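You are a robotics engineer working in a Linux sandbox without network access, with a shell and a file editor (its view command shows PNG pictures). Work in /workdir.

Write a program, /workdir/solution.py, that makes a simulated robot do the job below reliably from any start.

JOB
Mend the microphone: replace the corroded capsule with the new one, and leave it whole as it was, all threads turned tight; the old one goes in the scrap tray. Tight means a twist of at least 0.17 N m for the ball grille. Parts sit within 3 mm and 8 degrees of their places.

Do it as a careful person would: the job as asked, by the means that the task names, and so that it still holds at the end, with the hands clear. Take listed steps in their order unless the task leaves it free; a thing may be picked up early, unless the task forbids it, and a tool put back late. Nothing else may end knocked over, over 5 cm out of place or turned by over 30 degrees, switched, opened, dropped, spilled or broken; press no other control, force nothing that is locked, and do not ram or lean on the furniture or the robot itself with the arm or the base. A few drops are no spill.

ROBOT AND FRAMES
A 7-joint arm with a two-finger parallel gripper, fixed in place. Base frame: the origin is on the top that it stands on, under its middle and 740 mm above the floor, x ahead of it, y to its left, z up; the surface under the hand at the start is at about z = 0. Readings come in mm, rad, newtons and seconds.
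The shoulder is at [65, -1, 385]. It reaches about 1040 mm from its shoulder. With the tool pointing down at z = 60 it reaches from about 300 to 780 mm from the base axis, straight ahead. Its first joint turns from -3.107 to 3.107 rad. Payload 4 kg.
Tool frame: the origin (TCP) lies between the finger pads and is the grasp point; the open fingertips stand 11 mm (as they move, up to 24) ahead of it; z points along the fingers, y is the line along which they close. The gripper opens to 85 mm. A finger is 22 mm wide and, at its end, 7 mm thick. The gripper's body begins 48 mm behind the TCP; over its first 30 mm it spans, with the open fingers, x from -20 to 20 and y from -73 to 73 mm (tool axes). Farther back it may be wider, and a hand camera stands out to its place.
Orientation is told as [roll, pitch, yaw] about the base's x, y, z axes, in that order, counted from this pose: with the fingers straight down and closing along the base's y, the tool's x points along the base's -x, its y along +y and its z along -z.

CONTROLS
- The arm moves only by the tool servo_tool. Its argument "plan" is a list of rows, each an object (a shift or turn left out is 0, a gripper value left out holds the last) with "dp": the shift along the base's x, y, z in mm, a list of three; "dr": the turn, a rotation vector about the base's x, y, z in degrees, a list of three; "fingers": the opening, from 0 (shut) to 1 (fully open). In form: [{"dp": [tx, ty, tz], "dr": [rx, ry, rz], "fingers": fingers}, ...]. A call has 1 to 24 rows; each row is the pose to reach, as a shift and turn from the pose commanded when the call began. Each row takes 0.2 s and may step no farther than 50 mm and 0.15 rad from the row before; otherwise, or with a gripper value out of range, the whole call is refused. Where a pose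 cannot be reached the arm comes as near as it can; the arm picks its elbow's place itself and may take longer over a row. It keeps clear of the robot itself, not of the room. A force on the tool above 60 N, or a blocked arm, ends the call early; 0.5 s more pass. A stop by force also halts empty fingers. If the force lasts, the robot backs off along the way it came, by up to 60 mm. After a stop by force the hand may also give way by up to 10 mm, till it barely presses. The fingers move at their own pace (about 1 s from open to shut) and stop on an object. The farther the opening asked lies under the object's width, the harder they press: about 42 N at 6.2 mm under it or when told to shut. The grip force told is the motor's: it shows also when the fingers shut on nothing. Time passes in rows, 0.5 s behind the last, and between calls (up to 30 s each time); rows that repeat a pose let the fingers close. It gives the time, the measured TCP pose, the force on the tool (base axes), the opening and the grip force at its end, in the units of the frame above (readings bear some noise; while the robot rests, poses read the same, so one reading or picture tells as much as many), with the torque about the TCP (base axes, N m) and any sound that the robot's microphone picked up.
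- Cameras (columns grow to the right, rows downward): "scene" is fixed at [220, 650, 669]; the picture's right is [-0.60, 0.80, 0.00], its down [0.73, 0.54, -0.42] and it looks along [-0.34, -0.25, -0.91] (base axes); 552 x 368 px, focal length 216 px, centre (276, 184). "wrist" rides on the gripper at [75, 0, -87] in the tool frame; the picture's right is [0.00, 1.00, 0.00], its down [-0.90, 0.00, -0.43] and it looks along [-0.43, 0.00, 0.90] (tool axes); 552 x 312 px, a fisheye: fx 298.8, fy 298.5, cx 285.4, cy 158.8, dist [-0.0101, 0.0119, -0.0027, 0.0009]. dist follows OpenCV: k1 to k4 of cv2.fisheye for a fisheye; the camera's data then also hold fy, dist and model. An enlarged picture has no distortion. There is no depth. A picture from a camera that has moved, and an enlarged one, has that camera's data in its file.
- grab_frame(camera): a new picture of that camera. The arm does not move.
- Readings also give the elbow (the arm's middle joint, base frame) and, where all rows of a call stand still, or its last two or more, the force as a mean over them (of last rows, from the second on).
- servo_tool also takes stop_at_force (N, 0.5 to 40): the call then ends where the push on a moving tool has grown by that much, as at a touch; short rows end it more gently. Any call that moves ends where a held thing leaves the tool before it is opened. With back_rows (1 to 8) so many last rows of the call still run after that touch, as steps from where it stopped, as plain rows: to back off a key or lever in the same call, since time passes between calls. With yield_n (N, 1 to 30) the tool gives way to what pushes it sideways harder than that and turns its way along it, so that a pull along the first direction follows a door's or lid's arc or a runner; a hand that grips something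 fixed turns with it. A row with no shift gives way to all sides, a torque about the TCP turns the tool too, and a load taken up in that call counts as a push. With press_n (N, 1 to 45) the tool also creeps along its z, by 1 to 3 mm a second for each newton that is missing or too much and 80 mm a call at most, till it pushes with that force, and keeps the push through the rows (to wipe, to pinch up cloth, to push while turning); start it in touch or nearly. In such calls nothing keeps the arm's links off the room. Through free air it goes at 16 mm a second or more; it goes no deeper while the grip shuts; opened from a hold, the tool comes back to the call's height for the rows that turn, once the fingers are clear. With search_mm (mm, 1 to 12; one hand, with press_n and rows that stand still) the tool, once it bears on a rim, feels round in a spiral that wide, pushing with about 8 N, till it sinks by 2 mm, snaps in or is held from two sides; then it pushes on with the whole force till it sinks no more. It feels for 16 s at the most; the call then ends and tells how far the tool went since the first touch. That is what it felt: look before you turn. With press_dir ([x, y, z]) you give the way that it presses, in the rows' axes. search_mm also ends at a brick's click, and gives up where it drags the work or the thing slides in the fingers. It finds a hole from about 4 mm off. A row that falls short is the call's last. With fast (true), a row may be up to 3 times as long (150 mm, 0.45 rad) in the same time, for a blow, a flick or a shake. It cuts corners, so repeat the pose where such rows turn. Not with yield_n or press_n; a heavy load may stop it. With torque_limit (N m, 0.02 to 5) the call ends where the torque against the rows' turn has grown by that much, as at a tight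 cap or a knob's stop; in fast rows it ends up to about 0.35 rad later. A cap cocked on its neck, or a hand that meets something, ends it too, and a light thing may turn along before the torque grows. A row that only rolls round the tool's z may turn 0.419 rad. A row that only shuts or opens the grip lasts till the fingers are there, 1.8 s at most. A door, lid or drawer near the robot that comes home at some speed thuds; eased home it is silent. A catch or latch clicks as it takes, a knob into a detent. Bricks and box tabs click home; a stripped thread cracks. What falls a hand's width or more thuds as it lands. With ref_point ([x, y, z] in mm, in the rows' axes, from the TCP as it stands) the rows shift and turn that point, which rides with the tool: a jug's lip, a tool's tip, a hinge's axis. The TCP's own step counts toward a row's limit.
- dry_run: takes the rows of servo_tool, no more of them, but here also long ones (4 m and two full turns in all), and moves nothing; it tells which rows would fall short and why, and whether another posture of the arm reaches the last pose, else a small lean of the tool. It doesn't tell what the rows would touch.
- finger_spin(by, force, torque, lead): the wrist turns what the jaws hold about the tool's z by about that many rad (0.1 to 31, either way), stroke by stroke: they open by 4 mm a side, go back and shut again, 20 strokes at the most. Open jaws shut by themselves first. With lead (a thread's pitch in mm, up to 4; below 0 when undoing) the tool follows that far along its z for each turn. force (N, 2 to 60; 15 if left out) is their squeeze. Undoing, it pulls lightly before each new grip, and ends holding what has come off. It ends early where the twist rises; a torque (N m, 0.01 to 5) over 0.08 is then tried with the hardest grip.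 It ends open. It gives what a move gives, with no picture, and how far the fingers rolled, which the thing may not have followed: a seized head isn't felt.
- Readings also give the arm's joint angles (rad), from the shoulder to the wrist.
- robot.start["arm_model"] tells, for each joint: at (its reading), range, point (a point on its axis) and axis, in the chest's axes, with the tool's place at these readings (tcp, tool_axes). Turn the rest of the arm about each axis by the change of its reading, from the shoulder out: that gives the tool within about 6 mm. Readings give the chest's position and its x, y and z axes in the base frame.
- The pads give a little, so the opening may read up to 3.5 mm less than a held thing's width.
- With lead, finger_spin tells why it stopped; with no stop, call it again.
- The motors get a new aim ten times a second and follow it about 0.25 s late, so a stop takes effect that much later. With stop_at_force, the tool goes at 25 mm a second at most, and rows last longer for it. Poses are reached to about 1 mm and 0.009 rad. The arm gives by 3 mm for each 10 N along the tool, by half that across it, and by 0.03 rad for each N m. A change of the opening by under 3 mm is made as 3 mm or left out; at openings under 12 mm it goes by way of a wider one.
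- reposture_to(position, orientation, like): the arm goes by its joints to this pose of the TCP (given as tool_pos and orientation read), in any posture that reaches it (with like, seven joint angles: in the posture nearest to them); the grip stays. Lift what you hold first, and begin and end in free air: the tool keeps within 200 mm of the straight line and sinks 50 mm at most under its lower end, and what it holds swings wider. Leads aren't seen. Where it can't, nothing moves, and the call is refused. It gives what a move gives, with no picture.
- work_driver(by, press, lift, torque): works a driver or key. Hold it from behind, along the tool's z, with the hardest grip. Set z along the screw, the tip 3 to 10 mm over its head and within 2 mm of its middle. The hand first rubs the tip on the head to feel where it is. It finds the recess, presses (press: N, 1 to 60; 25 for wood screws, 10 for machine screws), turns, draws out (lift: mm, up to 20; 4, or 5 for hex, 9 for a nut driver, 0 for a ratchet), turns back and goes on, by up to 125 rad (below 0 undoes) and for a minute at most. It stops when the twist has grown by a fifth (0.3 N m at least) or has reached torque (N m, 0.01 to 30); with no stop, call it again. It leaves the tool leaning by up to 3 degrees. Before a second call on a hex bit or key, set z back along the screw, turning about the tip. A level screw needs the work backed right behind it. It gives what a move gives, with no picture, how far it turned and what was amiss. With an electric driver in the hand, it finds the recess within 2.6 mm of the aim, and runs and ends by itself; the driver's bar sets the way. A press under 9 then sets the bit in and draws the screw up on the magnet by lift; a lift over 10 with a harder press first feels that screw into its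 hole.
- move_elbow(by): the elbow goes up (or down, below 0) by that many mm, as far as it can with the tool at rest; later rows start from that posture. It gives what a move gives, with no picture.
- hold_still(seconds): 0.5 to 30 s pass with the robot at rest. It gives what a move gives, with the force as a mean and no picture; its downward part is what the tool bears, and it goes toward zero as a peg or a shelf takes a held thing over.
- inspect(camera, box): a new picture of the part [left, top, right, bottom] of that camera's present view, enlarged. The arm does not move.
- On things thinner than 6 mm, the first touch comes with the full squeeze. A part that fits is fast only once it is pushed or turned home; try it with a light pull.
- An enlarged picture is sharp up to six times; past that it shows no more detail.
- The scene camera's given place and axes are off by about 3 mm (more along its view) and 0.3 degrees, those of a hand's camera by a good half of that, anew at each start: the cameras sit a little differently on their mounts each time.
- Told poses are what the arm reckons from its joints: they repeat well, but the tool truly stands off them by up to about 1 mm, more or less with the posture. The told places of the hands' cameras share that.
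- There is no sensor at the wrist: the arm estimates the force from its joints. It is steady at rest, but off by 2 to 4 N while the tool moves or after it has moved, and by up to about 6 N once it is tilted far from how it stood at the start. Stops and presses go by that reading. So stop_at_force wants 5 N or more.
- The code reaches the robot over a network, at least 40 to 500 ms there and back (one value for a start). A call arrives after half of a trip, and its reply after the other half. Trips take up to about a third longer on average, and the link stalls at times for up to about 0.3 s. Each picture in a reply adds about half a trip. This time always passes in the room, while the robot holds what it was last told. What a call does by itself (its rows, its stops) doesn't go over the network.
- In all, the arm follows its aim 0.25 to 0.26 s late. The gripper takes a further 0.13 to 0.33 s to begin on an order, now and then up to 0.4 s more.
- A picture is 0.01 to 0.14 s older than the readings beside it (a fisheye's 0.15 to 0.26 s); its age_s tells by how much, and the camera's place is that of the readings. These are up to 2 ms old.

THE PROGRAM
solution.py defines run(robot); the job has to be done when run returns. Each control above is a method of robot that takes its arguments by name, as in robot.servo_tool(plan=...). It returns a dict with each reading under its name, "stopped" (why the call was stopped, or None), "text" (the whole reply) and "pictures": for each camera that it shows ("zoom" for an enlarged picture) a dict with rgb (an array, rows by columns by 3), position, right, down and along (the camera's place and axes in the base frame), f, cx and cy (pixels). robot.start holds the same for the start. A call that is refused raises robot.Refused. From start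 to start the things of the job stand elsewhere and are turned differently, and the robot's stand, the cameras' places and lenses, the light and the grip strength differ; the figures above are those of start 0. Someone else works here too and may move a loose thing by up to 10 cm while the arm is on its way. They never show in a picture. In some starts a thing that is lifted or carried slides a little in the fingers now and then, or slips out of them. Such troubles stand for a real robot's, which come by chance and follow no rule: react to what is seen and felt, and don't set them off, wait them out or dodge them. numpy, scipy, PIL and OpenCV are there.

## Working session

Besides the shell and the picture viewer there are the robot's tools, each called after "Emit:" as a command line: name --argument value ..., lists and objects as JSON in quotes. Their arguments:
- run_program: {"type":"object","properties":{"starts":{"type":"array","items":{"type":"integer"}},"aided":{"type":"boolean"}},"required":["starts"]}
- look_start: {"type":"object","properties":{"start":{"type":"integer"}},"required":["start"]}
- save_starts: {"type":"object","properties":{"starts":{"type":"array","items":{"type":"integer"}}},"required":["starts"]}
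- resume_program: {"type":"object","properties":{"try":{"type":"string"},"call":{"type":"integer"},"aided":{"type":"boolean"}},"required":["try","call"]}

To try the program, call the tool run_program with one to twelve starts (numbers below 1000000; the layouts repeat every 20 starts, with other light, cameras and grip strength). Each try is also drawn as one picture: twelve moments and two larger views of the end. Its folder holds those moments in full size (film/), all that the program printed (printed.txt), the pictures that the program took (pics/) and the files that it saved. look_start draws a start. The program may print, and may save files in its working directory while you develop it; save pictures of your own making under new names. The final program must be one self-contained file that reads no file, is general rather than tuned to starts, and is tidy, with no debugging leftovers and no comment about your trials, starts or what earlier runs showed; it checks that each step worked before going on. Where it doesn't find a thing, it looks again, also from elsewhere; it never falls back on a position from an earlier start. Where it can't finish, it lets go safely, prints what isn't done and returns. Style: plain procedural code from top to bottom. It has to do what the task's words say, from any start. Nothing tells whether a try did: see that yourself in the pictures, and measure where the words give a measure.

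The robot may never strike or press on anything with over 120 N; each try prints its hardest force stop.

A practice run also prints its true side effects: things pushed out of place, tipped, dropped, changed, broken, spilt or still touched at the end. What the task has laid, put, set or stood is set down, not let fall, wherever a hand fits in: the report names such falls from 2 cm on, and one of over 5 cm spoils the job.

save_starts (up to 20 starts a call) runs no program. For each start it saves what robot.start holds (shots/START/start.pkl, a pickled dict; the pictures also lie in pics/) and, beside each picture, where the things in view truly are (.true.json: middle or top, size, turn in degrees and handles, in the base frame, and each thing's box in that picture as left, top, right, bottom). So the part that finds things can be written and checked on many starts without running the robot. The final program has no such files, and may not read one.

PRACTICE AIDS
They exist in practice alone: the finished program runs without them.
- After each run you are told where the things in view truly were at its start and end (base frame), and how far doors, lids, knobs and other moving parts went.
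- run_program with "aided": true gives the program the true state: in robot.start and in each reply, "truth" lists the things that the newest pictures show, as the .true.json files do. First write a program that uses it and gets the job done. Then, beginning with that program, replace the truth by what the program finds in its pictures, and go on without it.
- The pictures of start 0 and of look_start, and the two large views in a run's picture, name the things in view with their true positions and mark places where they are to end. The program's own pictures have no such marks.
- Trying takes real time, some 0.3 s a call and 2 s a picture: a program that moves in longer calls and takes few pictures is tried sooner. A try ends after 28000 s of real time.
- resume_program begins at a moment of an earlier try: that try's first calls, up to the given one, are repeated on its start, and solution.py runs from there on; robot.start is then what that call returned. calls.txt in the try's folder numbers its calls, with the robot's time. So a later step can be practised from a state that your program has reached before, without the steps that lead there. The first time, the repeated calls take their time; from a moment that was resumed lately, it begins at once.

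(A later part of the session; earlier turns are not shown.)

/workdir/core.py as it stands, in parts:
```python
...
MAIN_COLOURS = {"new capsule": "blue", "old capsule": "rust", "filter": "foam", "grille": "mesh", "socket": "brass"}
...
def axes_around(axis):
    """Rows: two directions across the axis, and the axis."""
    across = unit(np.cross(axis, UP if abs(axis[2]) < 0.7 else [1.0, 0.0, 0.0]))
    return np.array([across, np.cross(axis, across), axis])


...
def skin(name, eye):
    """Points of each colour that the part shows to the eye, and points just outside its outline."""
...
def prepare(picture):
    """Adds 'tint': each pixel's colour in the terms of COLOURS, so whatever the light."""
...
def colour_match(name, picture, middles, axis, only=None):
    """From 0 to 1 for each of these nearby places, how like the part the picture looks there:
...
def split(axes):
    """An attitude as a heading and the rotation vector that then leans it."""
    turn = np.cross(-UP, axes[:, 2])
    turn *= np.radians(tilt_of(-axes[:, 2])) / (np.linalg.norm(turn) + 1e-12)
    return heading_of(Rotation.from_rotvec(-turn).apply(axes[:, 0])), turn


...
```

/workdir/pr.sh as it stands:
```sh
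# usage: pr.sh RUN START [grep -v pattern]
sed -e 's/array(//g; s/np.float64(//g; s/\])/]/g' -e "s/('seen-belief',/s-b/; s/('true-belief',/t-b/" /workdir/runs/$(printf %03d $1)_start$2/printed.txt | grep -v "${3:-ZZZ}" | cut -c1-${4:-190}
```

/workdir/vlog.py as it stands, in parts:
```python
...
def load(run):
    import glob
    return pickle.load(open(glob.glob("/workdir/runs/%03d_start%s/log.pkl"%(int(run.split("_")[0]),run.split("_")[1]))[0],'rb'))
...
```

```bash
cd /workdir; for s in 1 3 6; do echo "=========== $s"; sh pr.sh 31 $s "held#\|seated#\|finger_spin\|bring_over\|sink over" 170 | sed -n '1,/press_capsule/p' | grep -v "top#" ; done; grep -c Setback runs/031_start*/printed.txt
```

```text
=========== 1
   #1 t3 reposture_to  |   [566.8, -2.3, 366.9] [1.0, -1.1, 0.2] 85.0
   calib [581.1  -0.6   0. ] [-0.9 -1.4  2.3] [-0.2 -0.1  0. ] 9
   tray [488.5 172.3   0. ]
   cand new capsule [([701.0, 199.0, 12.0], -60, 90), ([576.0, -36.0, 18.0], 0, 0)]
#20 t31 take_off [] q [-0.2  0.8 -0.2  1.3  0.2  1.   2.3]
#33 t162 set_down [] q [-0.5  0.9 -0.9  1.5  0.7  1.1  2.9]
   #34 dry would fall short: row 9, 10, 11 (row 9: joint 7 at its end (1 is at the shoulder); short by 7.0 mm and 2.775 rad; another posture of the arm reaches the last p
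   #35 dry would fall short: row 9, 10, 11 (row 9: joint 7 at its end (1 is at the shoulder); short by 6.0 mm and 2.635 rad; another posture of the arm reaches the last p
   #36 dry would fall short: row 7, 8, 9, 10 (row 7: joint 7 at its end (1 is at the shoulder); short by 9.0 mm and 2.88 rad; another posture of the arm reaches the last 
   #37 dry would fall short: row 9, 10 (row 9: joint 7 at its end (1 is at the shoulder); short by 9.0 mm and 2.932 rad; another posture of the arm reaches the last pose)
   #38 dry would fall short: row 7, 8, 9, 10 (row 7: joint 7 at its end (1 is at the shoulder); short by 7.0 mm and 2.775 rad; another posture of the arm reaches the last
   #39 dry would fall short: row 9, 10 (row 9: joint 7 at its end (1 is at the shoulder); short by 7.0 mm and 2.775 rad; another posture of the arm reaches the last pose)
   #40 dry would fall short: row 8, 9, 10, 11 (row 8: joint 7 at its end (1 is at the shoulder); short by 6.0 mm and 2.374 rad; another posture of the arm reaches the las
   spot [ 621. -126.    0.] 47 0 7.4
#51 t181 take_off [] q [-0.3  1.  -0.2  1.4  0.2  0.8  0.9]
#63 t197 set_down [] q [-0.   0.7 -0.   1.5  0.   0.9  0. ]
   spot [636. 114.   0.] 11 0 8.6
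#74 t211 take_off [] q [ 0.2  1.  -0.   1.3  0.   0.8 -0. ]
   #87 t228 servo_tool  | pop  [581.8, -0.7, 163.2] [4.1, -1.1, 0.0] 24.2
#92 t233 put_in_tray [] q [-0.   0.8 -0.   1.5  0.   0.8  0. ]
   rest#104 old capsule [484.1 168.2  23.7] tilt 0.5 sh 0.98 | true ([482.0, 168.0, 23.0], 0)
#104 t246 pick_up ['new capsule'] q [ 0.3  0.7 -0.1  1.8  0.1  0.7 -0.1]
   grip new capsule turn None bearing 17
   grip new capsule any (-60, 0, 42.0, 2.5, 2.2) bearing 17
   rest#109 new capsule [699.7 197.4  11.9] tilt 90.0 sh 0.93 | true ([698.0, 198.0, 12.0], 90)
#115 t263 set_down [] q [ 0.4  1.2  0.3  0.9 -0.3  1.  -1.3]
   spot [726.  54.   0.] -115 0 14.8
#125 t277 pick_up ['new capsule'] q [ 0.2  1.2  0.4  0.9 -0.5  1.1 -1.9]
   #126 dry would fall short: row 11, 12 (row 11: joint 7 at its end (1 is at the shoulder); short by 2.0 mm and 1.658 rad; another posture of the arm reaches the last po
   grip new capsule turn None bearing 5
   #127 dry would fall short: row 9, 10 (row 9: joint 7 at its end (1 is at the shoulder); short by 2.0 mm and 1.676 rad; another posture of the arm reaches the last pose
   grip new capsule any (-116, 0, 42.0, 2.5, 2.2) bearing 5
   rest#132 new capsule [731.2  53.3  11.9] tilt 90.0 sh 0.94 | true ([730.0, 54.0, 12.0], 90)
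#140 t293 set_down [] q [ 0.2  1.3  0.4  0.9 -0.5  1.1 -1.9]
   spot [726.  54.   0.] -115 0 13.2
#150 t305 pick_up ['new capsule'] q [ 0.2  1.2  0.4  0.9 -0.4  1.1 -1.9]
   grip new capsule turn (65, -45, 42.0, 2.5, 4.0) bearing 5
   rest#156 new capsule [734.1  50.4  11.9] tilt 90.0 sh 0.78 | true ([732.0, 51.0, 12.0], 90)
   grip new capsule turn (64, -45, 42.0, 2.5, 3.7) bearing 4
   rest#160 new capsule [734.2  50.3  11.9] tilt 90.0 sh 0.77 | true ([732.0, 51.0, 12.0], 90)
#167 t328 set_down [] q [-0.7  1.5 -0.9  1.2  0.2  0.6  1.5]
   spot [696.  54.   0.] -85 45 13.5
#177 t344 pick_up ['new capsule'] q [-0.3  1.4 -0.2  0.8 -0.5  1.3 -1. ]
   grip new capsule straight (5, 0, 42.0, 2.5, 0.8) bearing 5
   rest#182 new capsule [697.1  53.7  18.5] tilt 0.0 sh 0.87 | true ([695.0, 54.0, 19.0], 0)
   #190 t362 servo_tool stopped in row 4: the held thing left the tool; the commanded pose is now the measured one |   [696.9, 54.4, 63.3] [0.8, -3.0, 0.6] 0.0
Setback: the new capsule is no longer in the fingers.
#190 t362 withdraw [] q [ 0.   1.2 -0.1  1.1  0.1  0.9 -0.1]
#193 t368 take_stock [] q [ 0.   0.9 -0.1  0.7  0.1  1.5 -0. ]
#196 t371 survey [] q [-0.1  0.7 -0.1  1.5  0.1  1.  -0.1]
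   tray [488.8 168.5   0. ]
#205 t388 pick_up ['new capsule'] q [-0.4  0.7 -0.7  1.3  0.4  1.3  2. ]
   grip new capsule turn (41, 13, 42.0, 2.5, 2.9) bearing 0
   rest#210 new capsule [588.8   9.8 130.6] tilt 25.9 sh 0.66 | true ([695.0, 57.0, 19.0], 0)
   grip new capsule turn (48, 13, 42.0, 2.5, 5.6) bearing 1
   rest#215 new capsule [589.3  10.4 132.1] tilt 29.5 sh 0.62 | true ([695.0, 57.0, 19.0], 0)
Setback: the fingers missed the new capsule.
#222 t412 withdraw [] q [-0.   0.9 -0.2  1.3  0.4  1.1  0.5]
#224 t415 take_stock [] q [-0.2  0.6 -0.3  1.3  0.2  1.3  0.7]
#227 t419 survey [] q [-0.1  0.6 -0.1  1.5  0.1  1.  -0.1]
   tray [489.  168.9   0. ]
#236 t436 pick_up ['new capsule'] q [-0.4  0.7 -0.7  1.3  0.4  1.3  2. ]
   grip new capsule turn (-35, 13, 42.0, 2.5, 2.8) bearing 0
   rest#241 new capsule [590.3  -3.4 130.2] tilt 29.8 sh 0.64 | true ([695.0, 57.0, 19.0], 0)
   grip new capsule turn (-1, 15, 42.0, 2.5, 5.5) bearing 0
   rest#246 new capsule None | true ([695.0, 57.0, 19.0], 0)
#246 t451 survey [] q [-0.1  0.9 -0.1  1.1  0.1  1.3 -0.1]
   tray [489.4 168.9   0. ]
   cand new capsule [([701.0, 50.0, 18.0], 0, 0), ([611.0, -145.0, 18.0], 0, 0)]
   grip new capsule straight (4, 0, 42.0, 2.5, 0.8)) bearing 4
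   rest#261 new capsule [697.1  56.6  18.5] tilt 0.0 sh 0.89 | true ([695.0, 57.0, 19.0], 0)
   grip new capsule straight (5, 0, 42.0, 2.5, 0.8)) bearing 5
   rest#265 new capsule [697.2  56.5  18.5] tilt 0.0 sh 0.89 | true ([695.0, 57.0, 19.0], 0)
#287 t511 press_capsule [] q [-0.1  0.7 -0.1  1.5  0.1  0.9 -0.1]
=========== 3
   #1 t3 reposture_to  |   [97.3, 505.3, 366.3] [2.6, 1.6, 0.3] 85.2
   calib [101.4 570.1   0. ] [ 2.3 -0.7 -0.3] [-0.2 -0.1  0.1] 9
   tray [234.2 577.    0. ]
   cand new capsule [([211.0, 460.0, 12.0], -120, 90)]
#20 t32 take_off [] q [ 1.3  0.9 -0.4  1.1  0.3  1.2  2.2]
#34 t164 set_down [] q [ 1.1  1.  -0.9  1.3  0.8  1.2  2.8]
   spot [-24. 565.   0.] 98 0 6.5
#45 t184 take_off [] q [ 1.6  1.  -0.2  1.4  0.2  0.8 -0.2]
#55 t198 set_down [] q [ 1.4  0.8 -0.2  1.3  0.2  1.  -0.1]
   spot [-114.  475.    0.] 110 0 12.2
   #59 t205 servo_tool stopped in row 1: the held thing left the tool; the commanded pose is now the measured one | thud  [-113.4, 474.3, 182.4] [0.6, 1.1, -0.3] 29.1
Setback: the filter is no longer in the fingers.
#60 t205 withdraw [] q [ 1.7  0.7 -0.3  1.6  0.3  0.9 -0.2]
#62 t209 take_stock [] q [ 1.7  0.6 -0.4  1.4  0.2  1.2 -0.2]
#66 t213 survey [] q [ 1.4  0.8 -0.2  1.2  0.2  1.1 -0.1]
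   tray [233.3 576.4   0. ]
   cand filter [([-128.0, 410.0, 12.0], -180, 180), ([-38.0, 550.0, 16.0], -90, 90), ([-233.0, 275.0, 16.0], 90, 90)]
#75 t232 take_off [] q [ 1.2  0.8 -0.8  1.1  0.5  1.4  2. ]
   #89 t264 servo_tool  | pop  [101.4, 572.5, 162.0] [2.7, 3.5, 0.3] 24.0
#96 t272 put_in_tray [] q [ 1.4  0.9 -0.2  1.3  0.2  1.  -0.1]
   rest#108 old capsule [232.  571.9  23. ] tilt 0.5 sh 0.99 | true ([230.0, 572.0, 23.0], 0)
#108 t287 pick_up ['new capsule'] q [ 1.2  0.9 -0.1  1.2  0.1  1.  -0.1]
   grip new capsule turn None bearing 72
   grip new capsule any (60, 0, 42.0, 2.5, 1.0) bearing 72
   rest#113 new capsule [209.6 463.3  11.9] tilt 90.0 sh 0.91 | true ([208.0, 463.0, 12.0], 90)
#121 t305 set_down [] q [ 1.2  0.9 -0.1  1.7  0.1  0.5 -0.3]
   spot [187. 460.   0.] 0 0 11.4
#131 t319 pick_up ['new capsule'] q [ 1.4  0.9  0.2  1.8 -0.3  0.5 -1.1]
   grip new capsule turn (359, -45, 42.0, 2.5, 4.7) bearing 75
   rest#136 new capsule [186.5 458.   11.9] tilt 90.0 sh 0.91 | true ([184.0, 458.0, 12.0], 90)
#144 t337 set_down [] q [ 1.9  1.1  0.1  1.7  1.   0.8 -2.7]
   spot [187. 445.   0.] 164 45 10.6
#155 t355 pick_up ['new capsule'] q [ 1.5  1.2 -0.4  1.6  1.1  1.3  0.3]
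   grip new capsule straight (74, 0, 42.0, 2.5, 1.2) bearing 74
   rest#161 new capsule [187.  446.   18.5] tilt 0.0 sh 0.91 | true ([185.0, 446.0, 19.0], 0)
#183 t391 press_capsule [] q [ 1.3  0.8 -0.3  1.3  0.3  1.  -0.2]
=========== 6
   #1 t3 reposture_to  |   [178.4, 492.7, 366.8] [0.2, 0.1, 0.3] 85.2
   calib [200.3 569.7   0. ] [-0.  -1.3 -1.1] [-0.2 -0.2 -0.1] 9
   tray [304.4 435.2   0. ]
   cand new capsule [([55.0, 495.0, 12.0], -150, 90)]
#20 t37 take_off [] q [ 1.2  0.9 -0.2  1.   0.2  1.2  2.3]
#35 t179 set_down [] q [ 0.9  1.  -0.9  1.2  0.8  1.2  2.8]
   spot [ 75. 610.   0.] 89 0 7.2
#46 t201 take_off [] q [ 1.5  1.1 -0.2  1.2  0.2  0.9 -0.1]
#58 t220 set_down [] q [ 1.2  0.9 -0.2  1.3  0.1  1.  -0.1]
   spot [330. 580.   0.] 65 0 8.3
#69 t238 take_off [] q [ 1.1  1.1 -0.1  1.   0.1  1.  -0.1]
   #91 t271 servo_tool  | pop  [201.0, 575.8, 181.3] [0.3, 0.3, -0.4] 23.7
#97 t278 put_in_tray [] q [ 1.2  0.9 -0.2  1.3  0.2  1.  -0.1]
   rest#109 old capsule [306.3 437.   22.4] tilt 0.6 sh 0.99 | true ([306.0, 437.0, 23.0], 0)
#109 t296 pick_up ['new capsule'] q [ 1.   0.7 -0.1  1.6  0.1  0.8 -0.1]
   grip new capsule turn None bearing 91
   grip new capsule any (30, 0, 42.0, 2.5, 1.4) bearing 91
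   rest#114 new capsule [ 56.  492.4  11.9] tilt 90.0 sh 0.93 | true ([56.0, 493.0, 12.0], 90)
   grip new capsule turn None bearing 90
   grip new capsule any (16, 0, 42.0, 2.5, 1.6) bearing 90
   rest#118 new capsule [ 56.3 492.3  11.9] tilt 90.0 sh 0.97 | true ([56.0, 493.0, 12.0], 90)
#126 t324 set_down [] q [ 1.6  0.9  0.1  1.7 -0.1  0.5 -1.2]
   spot [ 75. 490.   0.] 13 0 8.9
#136 t338 pick_up ['new capsule'] q [ 1.6  0.9  0.1  1.7 -0.2  0.5 -1.2]
   grip new capsule turn None bearing 88
   grip new capsule any (13, 0, 42.0, 2.5, 1.6) bearing 88
   rest#141 new capsule [ 74.3 493.5  11.9] tilt 90.0 sh 0.96 | true ([74.0, 494.0, 12.0], 90)
#147 t355 set_down [] q [ 1.6  0.9  0.1  1.7 -0.2  0.5 -1.2]
   spot [ 75. 490.   0.] 13 0 8.8
#157 t370 pick_up ['new capsule'] q [ 1.6  0.9  0.1  1.7 -0.2  0.6 -1.2]
   grip new capsule turn None bearing 88
   grip new capsule any (13, 0, 42.0, 2.5, 1.6) bearing 88
   rest#162 new capsule [ 74.7 491.1  11.9] tilt 90.0 sh 0.95 | true ([74.0, 491.0, 12.0], 90)
#169 t388 set_down [] q [ 1.6  0.9  0.1  1.7 -0.2  0.5 -1.2]
   spot [ 75. 490.   0.] 13 0 8.7
#179 t404 pick_up ['new capsule'] q [ 1.6  0.9  0.1  1.7 -0.2  0.5 -1.2]
   grip new capsule turn None bearing 88
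   grip new capsule any (13, 0, 42.0, 2.5, 1.6) bearing 88
   rest#184 new capsule [ 74.8 491.5  11.9] tilt 90.0 sh 0.96 | true ([74.0, 492.0, 12.0], 90)
#192 t423 set_down [] q [ 1.6  0.9  0.1  1.7 -0.2  0.5 -1.2]
   spot [ 75. 490.   0.] 13 0 8.7
#202 t439 pick_up ['new capsule'] q [ 1.6  0.9  0.1  1.7 -0.2  0.6 -1.2]
   grip new capsule turn None bearing 88
   grip new capsule any (13, 0, 42.0, 2.5, 1.6) bearing 88
   rest#207 new capsule [ 74.9 491.8  11.9] tilt 90.0 sh 0.95 | true ([74.0, 492.0, 12.0], 90)
#215 t458 set_down [] q [ 1.6  0.9  0.1  1.7 -0.2  0.5 -1.2]
   spot [ 75. 490.   0.] 13 0 8.7
#225 t474 pick_up ['new capsule'] q [ 1.6  0.9  0.1  1.7 -0.2  0.6 -1.2]
   grip new capsule turn None bearing 88
   grip new capsule any (13, 0, 42.0, 2.5, 1.6) bearing 88
   rest#230 new capsule [ 75.1 489.6  11.9] tilt 90.0 sh 0.95 | true ([74.0, 490.0, 12.0], 90)
#236 t491 set_down [] q [ 1.6  0.9  0.1  1.7 -0.2  0.5 -1.2]
   spot [ 75. 490.   0.] 13 -1 8.7
Setback: the new capsule could not be stood upright.
#246 t506 withdraw [] q [ 1.6  0.9  0.1  1.7 -0.2  0.5 -1.2]
#248 t511 take_stock [] q [ 1.7  0.5  0.2  1.5 -0.1  1.2 -1.2]
#250 t516 survey [] q [ 1.3  0.8 -0.   1.2  0.   1.2 -0. ]
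   tray [306.6 436.3   0. ]
#259 t535 pick_up ['new capsule'] q [ 1.1  0.8 -0.6  1.   0.4  1.4  2.1]
   grip new capsule turn None bearing 88
   #260 dry would fall short: row 10, 11 (row 10: joint 6, 7 at its end (1 is at the shoulder); short by 2.0 mm and 0.925 rad; another posture of the arm reaches the last
   grip new capsule any (-167, 0, 42.0, 2.5, 1.9) bearing 88
   rest#265 new capsule None | true ([-3.0, 474.0, 12.0], 90)
#265 t544 survey [] q [ 1.3  0.9 -0.4  1.7  0.5  0.6  1.4]
   tray [305.4 436.4   0. ]
   cand new capsule [([-4.0, 475.0, 12.0], -150, 90), ([61.0, 630.0, 18.0], 0, 0), ([56.0, 600.0, 18.0], 0, 0)]
   grip new capsule turn None bearing 98
   grip new capsule any (30, 0, 42.0, 2.5, 1.5)) bearing 98
   rest#280 new capsule [ -2.9 473.5  11.9] tilt 90.0 sh 0.94 | true ([-3.0, 474.0, 12.0], 90)
   grip new capsule turn None bearing 98
   grip new capsule any (19, 0, 42.0, 2.5, 1.6)) bearing 98
   rest#284 new capsule [ -2.8 473.3  11.9] tilt 90.0 sh 0.96 | true ([-3.0, 474.0, 12.0], 90)
#292 t597 set_down [] q [ 1.7  0.9 -0.1  1.8  0.1  0.5 -1.5]
   spot [ 76. 490.   0.] 163 0 9.6
#302 t616 pick_up ['new capsule'] q [ 1.1  1.  -0.7  1.7  0.9  0.8  0.6]
   grip new capsule turn (163, -45, 42.0, 2.5, 3.9)) bearing 88
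   rest#307 new capsule [ 76.9 490.6  11.9] tilt 90.0 sh 0.96 | true ([77.0, 491.0, 12.0], 90)
#312 t632 set_down [] q [ 0.4  1.5 -1.1  1.6  0.7  0.7  1.3]
   spot [ 91. 490.   0.] 161 45 8.9
#322 t648 pick_up ['new capsule'] q [ 1.7  1.2 -0.4  1.2  0.9  1.5  0.4]
   grip new capsule straight (86, 0, 42.0, 2.5, 0.8)) bearing 86
   rest#327 new capsule [ 91.2 491.   18.5] tilt 0.0 sh 0.96 | true ([91.0, 491.0, 19.0], 0)
#354 t697 press_capsule [] q [ 1.2  0.9 -0.3  1.2  0.2  1.1 -0.2]
runs/031_start1/printed.txt:3
runs/031_start2/printed.txt:0
runs/031_start3/printed.txt:2
runs/031_start4/printed.txt:0
runs/031_start5/printed.txt:0
runs/031_start6/printed.txt:1
runs/031_start7/printed.txt:0
runs/031_start8/printed.txt:0
runs/031_start9/printed.txt:0
```

```bash
cd /workdir && sh pr.sh 31 6 | sed -n '/^#69/,/^#109/p'; sed -n 74,97p runs/031_start6/calls.txt | tr '\n' ';'; echo; sh pr.sh 31 3 "seated#" 170| sed -n '/^#183/,/^#305/p'; sh pr.sh 31 3 | grep "held#.*filter" | head -5
```

```text
#69 t238 take_off [] q [ 1.1  1.1 -0.1  1.   0.1  1.  -0.1]
   top#73 old capsule [200.6 570.3 131.3] tilt 0.5 sh 0.97 | true ([200.0, 570.0, 131.0], 0)
   #91 t271 servo_tool  | pop  [201.0, 575.8, 181.3] [0.3, 0.3, -0.4] 23.7
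   held#97 old capsule w 23.7 s-b [ 0.2, -0.7,  0.7], 'turn 0.0') t-b [-0.5, -1.2,  1. ], 'tilt', 0, 1)
#97 t278 put_in_tray [] q [ 1.2  0.9 -0.2  1.3  0.2  1.  -0.1]
   held#103 old capsule w 23.7 s-b [ 0.2, -0.7,  0.7], 'turn 0.0') t-b [-0.4, -1.5,  0.9], 'tilt', 0, 1)
   rest#109 old capsule [306.3 437.   22.4] tilt 0.6 sh 0.99 | true ([306.0, 437.0, 23.0], 0)
#109 t296 pick_up ['new capsule'] q [ 1.   0.7 -0.1  1.6  0.1  0.8 -0.1]
74 245.9 s servo_tool;75 247.3 s servo_tool;76 248.6 s servo_tool;77 250.0 s servo_tool;78 252.5 s servo_tool;79 254.3 s servo_tool;80 255.6 s servo_tool;81 257.2 s servo_tool;82 258.6 s servo_tool;83 259.9 s servo_tool;84 261.4 s servo_tool;85 262.7 s servo_tool;86 264.1 s servo_tool;87 265.4 s servo_tool;88 266.9 s servo_tool;89 268.2 s servo_tool;90 269.5 s servo_tool;91 271.0 s servo_tool;92 272.9 s servo_tool;93 274.2 s servo_tool;94 275.6 s servo_tool;95 276.9 s servo_tool;96 278.5 s servo_tool;97 279.0 s inspect;
#183 t391 press_capsule [] q [ 1.3  0.8 -0.3  1.3  0.3  1.  -0.2]
   #197 t409 servo_tool  | snap  [101.8, 570.2, 173.3] [2.1, -2.3, 20.4] 0.0
   top#203 new capsule [101.5 571.  131.9] tilt 0.5 sh 0.93 | true ([100.0, 570.0, 131.0], 0)
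#203 t415 pick_up ['filter'] q [ 1.3  0.8 -0.3  1.3  0.3  1.  -0.2]
   grip filter turn (205, -45, 50.2, 2.5, 4.0) bearing 115
   rest#208 filter [-126.2  410.5   11.8] tilt 180.0 sh 1.00 | true ([-127.0, 411.0, 12.0], 180)
   held#215 filter w 31.5 s-b [ 1.5,  0.2, -1.2], 'turn 0.0') t-b [0.4, 0.9, 0.8], 'tilt', 180, 180)
#216 t436 set_down [] q [ 1.   1.5 -1.   1.6  0.5  0.9  1.7]
   #217 dry would fall short: row 10, 11 (row 10: joint 2, 7 at its end (1 is at the shoulder); short by 3.0 mm and 1.047 rad; another posture of the arm reaches the last
   spot [  7. 445.   0.] 187 45 13.8
   held#223 filter w 31.5 s-b [ 1.5,  0.2, -1.1], 'turn 0.0') t-b [ 2. , -0.3, -0.7], 'tilt', 90, 90)
#227 t451 pick_up ['filter'] q [ 1.9  1.2 -0.5  1.6  1.2  1.4  0.2]
   grip filter turn (187, -45, 50.2, 2.5, 4.0) bearing 97
   rest#232 filter [  5.9 444.9  16.1] tilt 90.0 sh 1.00 | true ([5.0, 445.0, 16.0], 88)
   held#239 filter w 30.9 s-b [ 0.9,  0.1, -0.1], 'turn -0.0') t-b [0.5, 1.4, 1.6], 'tilt', 90, 88)
#240 t469 set_down [] q [ 0.6  1.6 -1.2  1.6  0.7  1.   1.5]
   spot [  7. 445.   0.] 172 45 11.5
   held#246 filter w 30.9 s-b [0.8, 0.3, 0.1], 'turn -0.0') t-b [0.5, 0.1, 0. ], 'tilt', 0, 2)
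#250 t483 pick_up ['filter'] q [ 1.8  1.2 -0.5  1.4  1.   1.4  0.2]
   grip filter straight (97, 0, 50.2, 2.5, 1.6) bearing 97
   rest#255 filter [  7.4 445.   12. ] tilt 0.0 sh 1.00 | true ([6.0, 445.0, 12.0], 0)
   #259 t499 servo_tool stopped in row 1: the held thing left the tool; the commanded pose is now the measured one |   [6.9, 444.2, 25.7] [1.6, 2.3, 0.8] 38.7
Setback: the fingers missed the filter.
#260 t500 withdraw [] q [ 1.4  1.  -0.4  1.8  0.8  0.5 -0.7]
#262 t504 take_stock [] q [ 1.2  0.5 -0.8  1.6  0.4  1.2 -0.4]
   top#265 filter None | true ([6.0, 445.0, 12.0], 0)
   top#266 new capsule [102.  570.8 132.3] tilt 0.7 sh 0.96 | true ([100.0, 570.0, 131.0], 0)
#266 t508 survey [] q [ 1.2  0.9 -0.7  1.2  0.5  1.2 -0.3]
   tray [233.9 576.6   0. ]
   cand filter [([7.0, 446.0, 12.0], 0, 0), ([-38.0, 551.0, 16.0], -90, 90), ([-233.0, 296.0, 16.0], 90, 90)]
#275 t527 pick_up ['filter'] q [ 1.   0.9 -1.2  1.1  0.8  1.6  1.9]
   grip filter straight (97, 0, 50.2, 2.5, 1.5) bearing 97
   rest#280 filter [  7.4 445.   12. ] tilt 0.0 sh 1.00 | true ([6.0, 445.0, 12.0], 0)
   held#284 filter w 30.9 s-b [-1. ,  0.2,  0.9], 'turn -0.0') t-b [-0.6, -1.5,  0.3], 'tilt', 0, 0)
#285 t554 bring_over [] q [ 1.4  0.9 -0.4  1.9  0.7  0.5 -0.7]
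   held#289 filter w 30.9 s-b [-1.1,  0.2,  1. ], 'turn -0.0') t-b [-0.9, -0.8,  0. ], 'tilt', 0, 0)
   held#292 filter w 30.9 s-b [-1. ,  0.2,  0.9], 'turn -0.0') t-b [-1.1, -1.4,  0.1], 'tilt', 0, 0)
   #297 t569 servo_tool stopped in row 4: the held thing left the tool; the commanded pose is now the measured one |   [101.4, 570.1, 163.9] [1.9, 2.5, 1.7] 31.5
   held#299 filter w 32.4 s-b [-0.1,  0.2, -1. ], 'turn 0.0') t-b [ 0.1, -1.3, -1.4], 'tilt', 1, 4)
   sink over 0.3 [101.3 571.2 156.7] [1.3, -1.1, 2.1]
   top#305 filter [101.8 571.3 144.2] tilt 0.4 sh 1.00 | true ([100.0, 570.0, 143.0], 0)
#305 t577 pick_up ['grille'] q [ 1.4  0.8 -0.2  1.3  0.2  1.  -0.1]
   held#55 filter w 32.4 s-b [-1. ,  0.3,  0.6], 'turn 0.0') t-b [-1.6, -1.2,  0.3], 'tilt', 0, 0)
   held#60 filter w 29.1 None t-b [-54.7, -34.6, 155.7], 'tilt', 0, 180)
   held#215 filter w 31.5 s-b [ 1.5,  0.2, -1.2], 'turn 0.0') t-b [0.4, 0.9, 0.8], 'tilt', 180, 180)
   held#223 filter w 31.5 s-b [ 1.5,  0.2, -1.1], 'turn 0.0') t-b [ 2. , -0.3, -0.7], 'tilt', 90, 90)
   held#239 filter w 30.9 s-b [ 0.9,  0.1, -0.1], 'turn -0.0') t-b [0.5, 1.4, 1.6], 'tilt', 90, 88)
```

```bash
cd /workdir && cat vlog.py | head -40; python3 vlog.py 031_start1 196 210 215
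```

```text
import sys,pickle,numpy as np,cv2,importlib
import core as m
def draw(e,size=380,res=None,refit=False):
    pic=m.prepare(dict(e['pic'])); r=e['res'] if not refit else res
    im=pic['rgb'].copy(); h,w=im.shape[:2]; s=size/max(h,w)
    im=cv2.resize(im,None,fx=s,fy=s,interpolation=cv2.INTER_AREA if s<1 else cv2.INTER_CUBIC)
    im=(255*(im/255.)**0.7).astype(np.uint8)
    raw=im.copy()
    if r is not None:
        _,px,_,_=m.drawn(e['name'],pic,r.middle,r.axis)
        for p in px: cv2.circle(im,(int(round((p[0]+.5)*s*4)),int(round((p[1]+.5)*s*4))),4,(255,0,255),-1,cv2.LINE_AA,2)
    out=np.zeros((size,size,3),np.uint8); out[:im.shape[0],:im.shape[1]]=im[:size,:size]
    cv2.putText(out,'#%d %s %s'%(e['n'],e['name'],'' if r is None else '%.2f t%.0f'%(r.share,m.tilt_of(r.axis))),(3,14),0,0.45,(255,255,0),1,cv2.LINE_AA)
    return out
def sheet(ims,cols,out):
    while len(ims)%cols: ims.append(np.zeros_like(ims[0]))
    cv2.imwrite(out,np.vstack([np.hstack(ims[i:i+cols]) for i in range(0,len(ims),cols)])[...,::-1])
def load(run):
    import glob
    return pickle.load(open(glob.glob("/workdir/runs/%03d_start%s/log.pkl"%(int(run.split("_")[0]),run.split("_")[1]))[0],'rb'))
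if __name__=='__main__':
    L=load(sys.argv[1]); ns=[int(a) for a in sys.argv[2:]]
    ims=[draw(e,420) for e in L if e['name']!='map' and (e['n'] in ns if ns else e['n']>20)]
    sheet(ims,min(3,len(ims)) if len(ims)<10 else 4,'/tmp/v.png')Traceback (most recent call last):
  File "/workdir/vlog.py", line 22, in <module>
    L=load(sys.argv[1]); ns=[int(a) for a in sys.argv[2:]]
  File "/workdir/vlog.py", line 20, in load
    return pickle.load(open(glob.glob("/workdir/runs/%03d_start%s/log.pkl"%(int(run.split("_")[0]),run.split("_")[1]))[0],'rb'))
                            ~~~~~~~~~~~~~~~~~~~~~~~~~~~~~~~~~~~~~~~~~~~~~~~~~~~~~~~~~~~~~~~~~~~~~~~~~~~~~~~~~~~~~~~~~~^^^
IndexError: list index out of range
```

View /tmp/v.png

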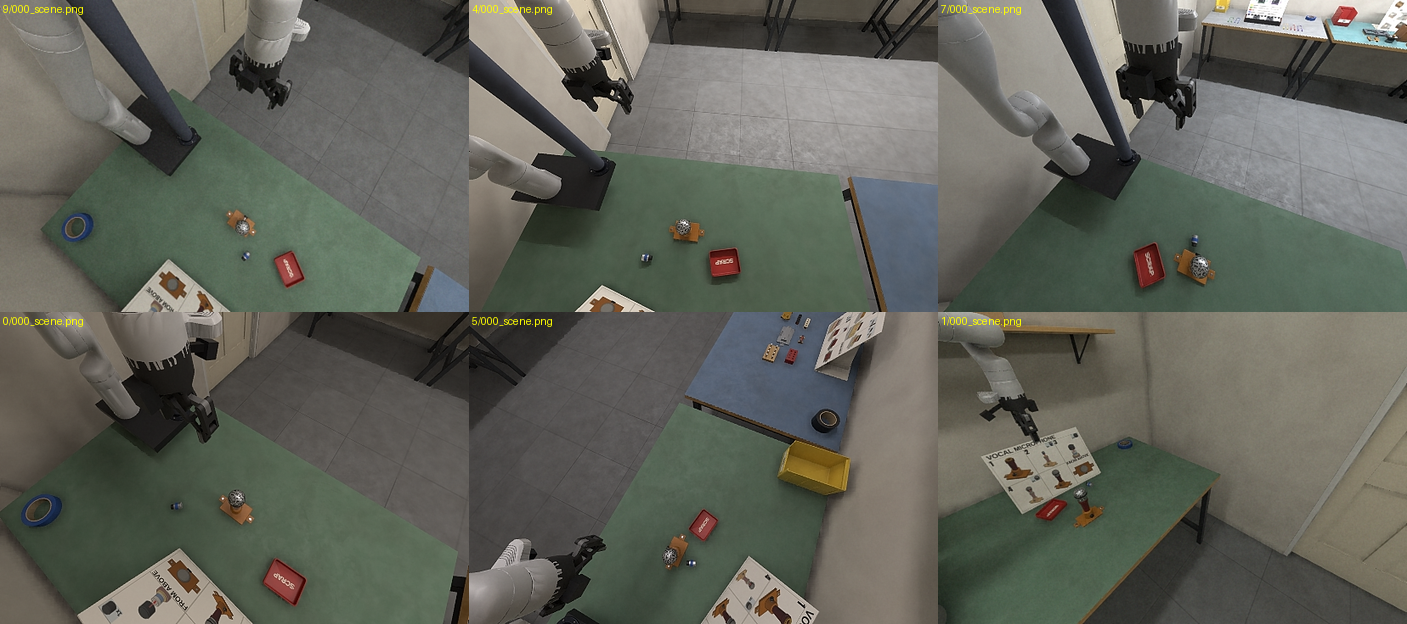

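```bash
cd /workdir && ls -la runs/031_start1 | head -20; ls runs/031_start*/log.pkl; ls runs/031_start1/pics | grep png | tr '\n' ' '; df -h /workdir | tail -1; sh pr.sh 31 1 | sed -n '/^#177/,/^#205/p'
```

```text
total 73884
drwxr-xr-x  4 agent agent     4096 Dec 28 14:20 .
drwxr-xr-x 49 agent agent     4096 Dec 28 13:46 ..
-rw-r--r--  1 agent agent    10554 Jan  1  1970 calls.txt
drwxr-xr-x  2 agent agent     4096 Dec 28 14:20 film
-rw-r--r--  1 agent agent  1123528 Jan  1  1970 film.png
-rw-r--r--  1 agent agent 74401622 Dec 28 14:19 log.pkl
drwxr-xr-x  2 agent agent    12288 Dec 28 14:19 pics
-rw-r--r--  1 agent agent    15194 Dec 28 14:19 printed.txt
-rw-r--r--  1 agent agent    73210 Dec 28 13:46 solution.py
runs/031_start1/log.pkl
runs/031_start2/log.pkl
runs/031_start3/log.pkl
runs/031_start4/log.pkl
runs/031_start5/log.pkl
runs/031_start6/log.pkl
runs/031_start7/log.pkl
runs/031_start8/log.pkl
runs/031_start9/log.pkl
000_scene.png 000_wrist.png 005_zoom.png 007_wrist.png 010_wrist.png 012_wrist.png 015_wrist.png 017_zoom.png 020_zoom.png 022_zoom.png 025_zoom.png 032_zoom.png 043_zoom.png 056_wrist.png 058_zoom.png 067_zoom.png 076_zoom.png 082_wrist.png 084_zoom.png 093_zoom.png 108_zoom.png 113_wrist.png 115_zoom.png 121_zoom.png 127_zoom.png 132_zoom.png 138_wrist.png 140_zoom.png 152_zoom.png 159_zoom.png 165_wrist.png 167_zoom.png 178_zoom.png 182_zoom.png 188_zoom.png 194_wrist.png 196_zoom.png 206_zoom.png 213_zoom.png 221_zoom.png 224_wrist.png 226_wrist.png 228_wrist.png 230_wrist.png 236_zoom.png 241_zoom.png 254_zoom.png 257_wrist.png 259_wrist.png 262_wrist.png 264_wrist.png 269_zoom.png 274_zoom.png 279_wrist.png 281_wrist.png 283_wrist.png 285_wrist.png 291_zoom.png 295_zoom.png 301_zoom.png 305_zoom.png 306_zoom.png 308_zoom.png 312_zoom.png 318_zoom.png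 337_zoom.png 341_zoom.png 356_zoom.png 361_wrist.png 363_zoom.png 375_wrist.png 377_wrist.png 379_wrist.png 382_wrist.png 388_zoom.png 393_zoom.png 397_zoom.png 398_zoom.png 400_zoom.png 408_zoom.png 411_zoom.png 417_zoom.png 438_zoom.png 443_zoom.png 450_zoom.png 454_zoom.png 455_zoom.png 457_zoom.png 461_zoom.png 466_zoom.png 472_zoom.png 479_zoom.png 483_zoom.png 484_zoom.png 486_zoom.png 490_zoom.png 495_zoom.png 499_zoom.png 516_zoom.png /dev/vda        252G  2.9G   79G   4% /
#177 t344 pick_up ['new capsule'] q [-0.3  1.4 -0.2  0.8 -0.5  1.3 -1. ]
   grip new capsule straight (5, 0, 42.0, 2.5, 0.8) bearing 5
   rest#182 new capsule [697.1  53.7  18.5] tilt 0.0 sh 0.87 | true ([695.0, 54.0, 19.0], 0)
   held#189 new capsule w 23.8 s-b [-0.6, -0. , -1.1], 'turn 0.0') t-b [-3.5, -0.3, -0.3], 'tilt', 0, 0)
   #190 t362 servo_tool stopped in row 4: the held thing left the tool; the commanded pose is now the measured one |   [696.9, 54.4, 63.3] [0.8, -3.0, 0.6] 0.0
Setback: the new capsule is no longer in the fingers.
#190 t362 withdraw [] q [ 0.   1.2 -0.1  1.1  0.1  0.9 -0.1]
#193 t368 take_stock [] q [ 0.   0.9 -0.1  0.7  0.1  1.5 -0. ]
   top#196 new capsule [595.1  -4.4 159.6] tilt 26.6 sh 0.63 | true ([695.0, 57.0, 19.0], 0)
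#196 t371 survey [] q [-0.1  0.7 -0.1  1.5  0.1  1.  -0.1]
   tray [488.8 168.5   0. ]
#205 t388 pick_up ['new capsule'] q [-0.4  0.7 -0.7  1.3  0.4  1.3  2. ]
```

```bash
cd /workdir && sed -i 's/run.split("_")\[1\])/run.split("_")[1].replace("start",""))/' vlog.py && python3 vlog.py 31_1 196 210 215
```

```text
(no output)
```

View /tmp/v.png

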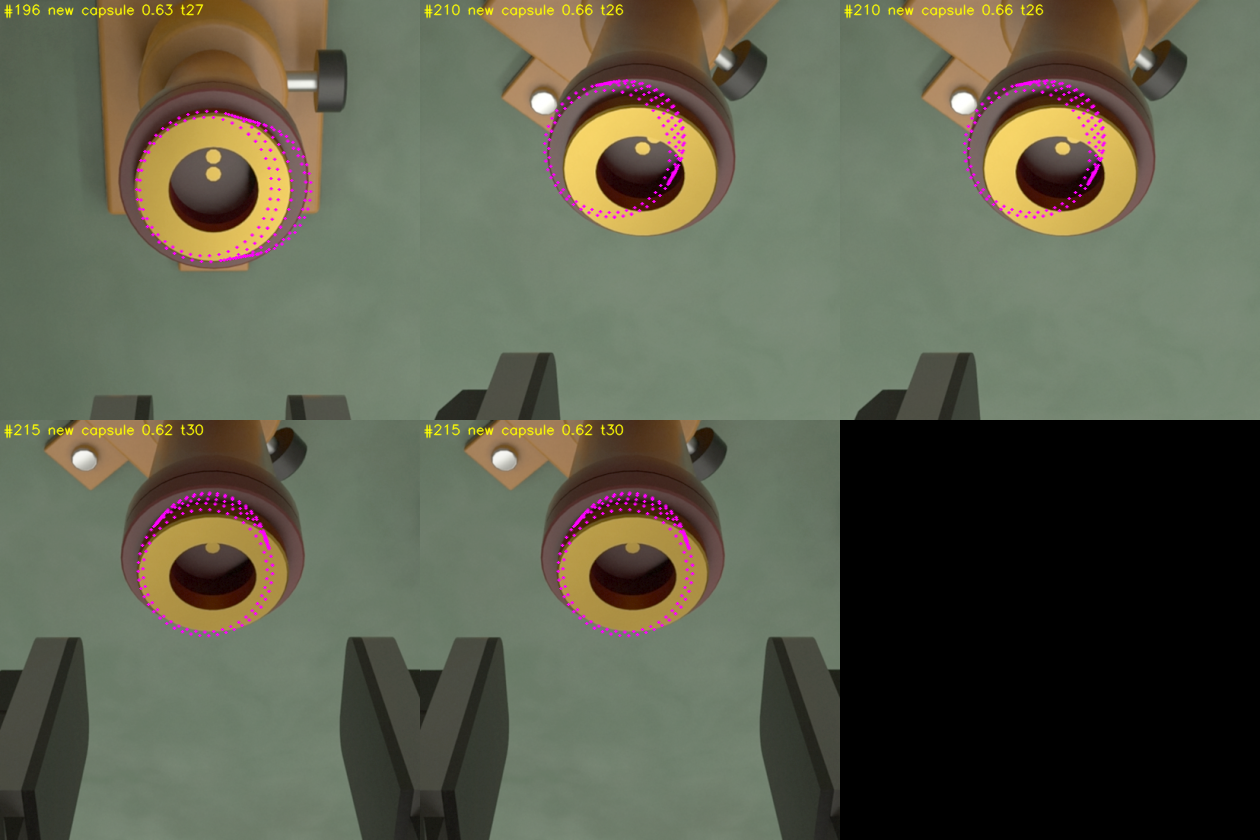

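```bash
cd /workdir && cat > /tmp/t1.py <<'EOF'
import sys,pickle,glob,numpy as np
sys.path.insert(0,'/workdir')
import core as m
for f in sorted(glob.glob('/workdir/runs/031_*/log.pkl'))+['/workdir/runs/024_start0/log.pkl']:
    L=pickle.load(open(f,'rb'))
    for e in L:
        if e['name']=='map' or e['res'] is None: continue
        r=e['res']; pic=m.prepare(dict(e['pic'])); name=e['name']
        axes=m.axes_around(r.axis)
        patches,_=m.skin(name,axes@(pic['position']-r.middle))
        main=m.MAIN_COLOURS[name]
        sc={c:round(float(m.colour_match(name,pic,r.middle[None],r.axis,c)[0]),2) for c in patches}
        err=e['truth'] and round(float(np.linalg.norm(np.array(e['truth']['centre'])-r.middle)),1)
        if main not in patches or sc[main]<0.55 or (err or 0)>5:
            print(f.split('/')[-2],e['n'],e['kind'],name,'sh %.2f'%r.share,sc,{c:len(p) for c,p in patches.items()},err)
EOF
python3 /tmp/t1.py
```

```text
031_start1 196 top new capsule sh 0.63 {'steel': 0.18} {'steel': 34} 183.1
031_start1 210 top new capsule sh 0.66 {'steel': 0.14} {'steel': 34} 161.1
031_start1 210 rest new capsule sh 0.66 {'steel': 0.14} {'steel': 34} 161.1
031_start1 215 top new capsule sh 0.62 {'steel': 0.01} {'steel': 34} 161.7
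031_start1 215 rest new capsule sh 0.62 {'steel': 0.01} {'steel': 34} 161.7
031_start1 227 top new capsule sh 0.67 {'steel': 0.13} {'steel': 34} 181.7
031_start1 241 top new capsule sh 0.64 {'steel': 0.01} {'steel': 34} 164.2
031_start1 241 rest new capsule sh 0.64 {'steel': 0.01} {'steel': 34} 164.2
031_start2 92 held old capsule sh 0.00 {'black': 0.03, 'olive': 0.55, 'rust': 0.8} {'black': 7, 'olive': 18, 'rust': 52} 6.6
031_start3 266 top new capsule sh 0.96 {'steel': 0.88} {'steel': 39} 2.5
031_start4 105 held new capsule sh 0.00 {'black': 0.9, 'steel': 0.69, 'blue': 0.47} {'black': 38, 'steel': 33, 'blue': 23} 1.6
031_start5 145 held new capsule sh 0.00 {'steel': 0.87} {'steel': 34} 2.0
031_start5 152 held new capsule sh 0.00 {'steel': 0.96} {'steel': 34} 1.1
031_start6 125 held new capsule sh 0.00 {'black': 0.72, 'steel': 0.57, 'blue': 0.52} {'black': 38, 'steel': 33, 'blue': 24} 1.7
031_start6 132 held new capsule sh 0.00 {'black': 0.76, 'steel': 0.6, 'blue': 0.52} {'black': 38, 'steel': 33, 'blue': 24} 1.6
031_start6 153 held new capsule sh 0.00 {'black': 0.71, 'steel': 0.59, 'blue': 0.52} {'black': 38, 'steel': 33, 'blue': 23} 1.4
031_start6 168 held new capsule sh 0.00 {'black': 0.72, 'steel': 0.56, 'blue': 0.53} {'black': 38, 'steel': 33, 'blue': 24} 1.3
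031_start6 175 held new capsule sh 0.00 {'black': 0.72, 'steel': 0.58, 'blue': 0.51} {'black': 38, 'steel': 33, 'blue': 24} 0.6
031_start6 198 held new capsule sh 0.00 {'black': 0.72, 'steel': 0.58, 'blue': 0.49} {'black': 38, 'steel': 33, 'blue': 24} 1.2
031_start6 221 held new capsule sh 0.00 {'black': 0.78, 'steel': 0.58, 'blue': 0.52} {'black': 38, 'steel': 33, 'blue': 24} 1.4
031_start6 242 held new capsule sh 0.00 {'black': 0.76, 'steel': 0.59, 'blue': 0.52} {'black': 38, 'steel': 33, 'blue': 24} 0.9
031_start6 291 held new capsule sh 0.00 {'black': 0.69, 'steel': 0.57, 'blue': 0.53} {'black': 38, 'steel': 33, 'blue': 24} 1.0
031_start8 121 held new capsule sh 0.00 {'black': 0.61, 'steel': 0.39, 'blue': 0.48} {'black': 20, 'steel': 24, 'blue': 25} 0.9
031_start9 129 held new capsule sh 0.00 {'black': 0.54, 'steel': 0.37, 'blue': 0.49} {'black': 18, 'steel': 25, 'blue': 25} 0.8
024_start0 165 held new capsule sh 0.00 {'black': 0.43, 'steel': 0.27, 'blue': 0.47} {'black': 20, 'steel': 24, 'blue': 25} 1.9
```

```bash
cd /workdir && sh pr.sh 31 2 | grep -A8 "pop"; for s in 1 2 3 4 5 6 7 8 9; do sh pr.sh 31 $s | grep "held#.*old"; done; python3 vlog.py 31_2 86 87 88 89 90 91 92 93
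```

```text
   #86 t242 servo_tool  | pop  [512.5, 229.1, 163.8] [0.6, -0.2, 0.1] 23.9
   held#92 old capsule w 23.9 s-b [ 1.1,  0.1, -2. ], 'turn 0.0') t-b [-4.7,  1.5,  0.8], 'tilt', 0, 7)
#92 t248 put_in_tray [] q [ 0.4  0.7 -0.1  1.6  0.1  0.8 -0.1]
   held#98 old capsule w 23.9 s-b [-2.1,  0.7,  1.6], 'turn -0.0') t-b [-4.2,  1.1,  0.9], 'tilt', 0, 7)
   rest#104 old capsule [662.  244.8  22.7] tilt 0.2 sh 0.99 | true ([661.0, 244.0, 23.0], 0)
#104 t261 pick_up ['new capsule'] q [ 0.4  1.1 -0.   0.9  0.   1.2 -0. ]
   grip new capsule turn None bearing 15
   grip new capsule any (300, 0, 42.0, 2.5, 2.7) bearing 15
   rest#109 new capsule [478.3 108.5  11.9] tilt 90.0 sh 0.96 | true ([478.0, 108.0, 12.0], 90)
   held#92 old capsule w 24.2 s-b [-2.1,  0.1,  0.8], 'turn -8.1') t-b [-4.8, -0. ,  1.9], 'tilt', 0, 9)
   held#98 old capsule w 23.8 s-b [-2.2,  0.1,  1.1], 'turn -0.0') t-b [-4.9, -0.3,  2. ], 'tilt', 8, 8)
   held#92 old capsule w 23.9 s-b [ 1.1,  0.1, -2. ], 'turn 0.0') t-b [-4.7,  1.5,  0.8], 'tilt', 0, 7)
   held#98 old capsule w 23.9 s-b [-2.1,  0.7,  1.6], 'turn -0.0') t-b [-4.2,  1.1,  0.9], 'tilt', 0, 7)
   held#96 old capsule w 24.0 s-b [-2.1,  0.2,  0.8], 'turn -10.6') t-b [-3.1, -1.3,  1.4], 'tilt', 0, 11)
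   held#102 old capsule w 24.0 s-b [-2.2,  0.2,  0.9], 'turn -0.0') t-b [-3.5, -0.7,  1.5], 'tilt', 11, 11)
   held#83 old capsule w 23.5 s-b [-1.6,  0.8,  0.9], 'turn -0.0') t-b [-2.8,  0.1,  0.4], 'tilt', 1, 0)
   held#89 old capsule w 23.5 s-b [-1.2,  0.7,  0.3], 'turn -0.0') t-b [-3.3, -0.1, -0.5], 'tilt', 15, 15)
   held#94 old capsule w 23.5 s-b [-1.6, -0.3,  0.9], 'turn -0.0') t-b [-1.7, -1.9,  0.1], 'tilt', 1, 1)
   held#100 old capsule w 23.5 s-b [-1.8, -0.3,  1.1], 'turn -0.0') t-b [-1.5, -2.1, -0.2], 'tilt', 0, 0)
   held#97 old capsule w 23.7 s-b [ 0.2, -0.7,  0.7], 'turn 0.0') t-b [-0.5, -1.2,  1. ], 'tilt', 0, 1)
   held#103 old capsule w 23.7 s-b [ 0.2, -0.7,  0.7], 'turn 0.0') t-b [-0.4, -1.5,  0.9], 'tilt', 0, 1)
   held#87 old capsule w 23.5 s-b [ 0.1, -0.6,  9. ], 'turn 2.3') t-b [-0.1, -1.3,  9.7], 'tilt', 0, 2)
   held#93 old capsule w 23.5 s-b [ 0.2, -0.6, -0.6], 'turn 1.9') t-b [ 0.2, -2.4,  0. ], 'tilt', 0, 2)
   held#90 old capsule w 23.5 s-b [-1.8,  0.2,  1.2], 'turn -0.0') t-b [-2.2,  0.5,  0.5], 'tilt', 0, 1)
   held#96 old capsule w 23.5 s-b [-2. ,  0.1,  1.4], 'turn -0.0') t-b [-2.8,  0.1,  0.8], 'tilt', 0, 1)
   held#92 old capsule w 23.7 s-b [-0.7, -0.1,  3.5], 'turn -0.0') t-b [-0.6,  0.6,  1.3], 'tilt', 0, 8)
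   held#99 old capsule w 23.7 s-b [-0.7, -0.1,  0.9], 'turn 0.0') t-b [-0.4,  0.5, -1.6], 'tilt', 30, 22)
```

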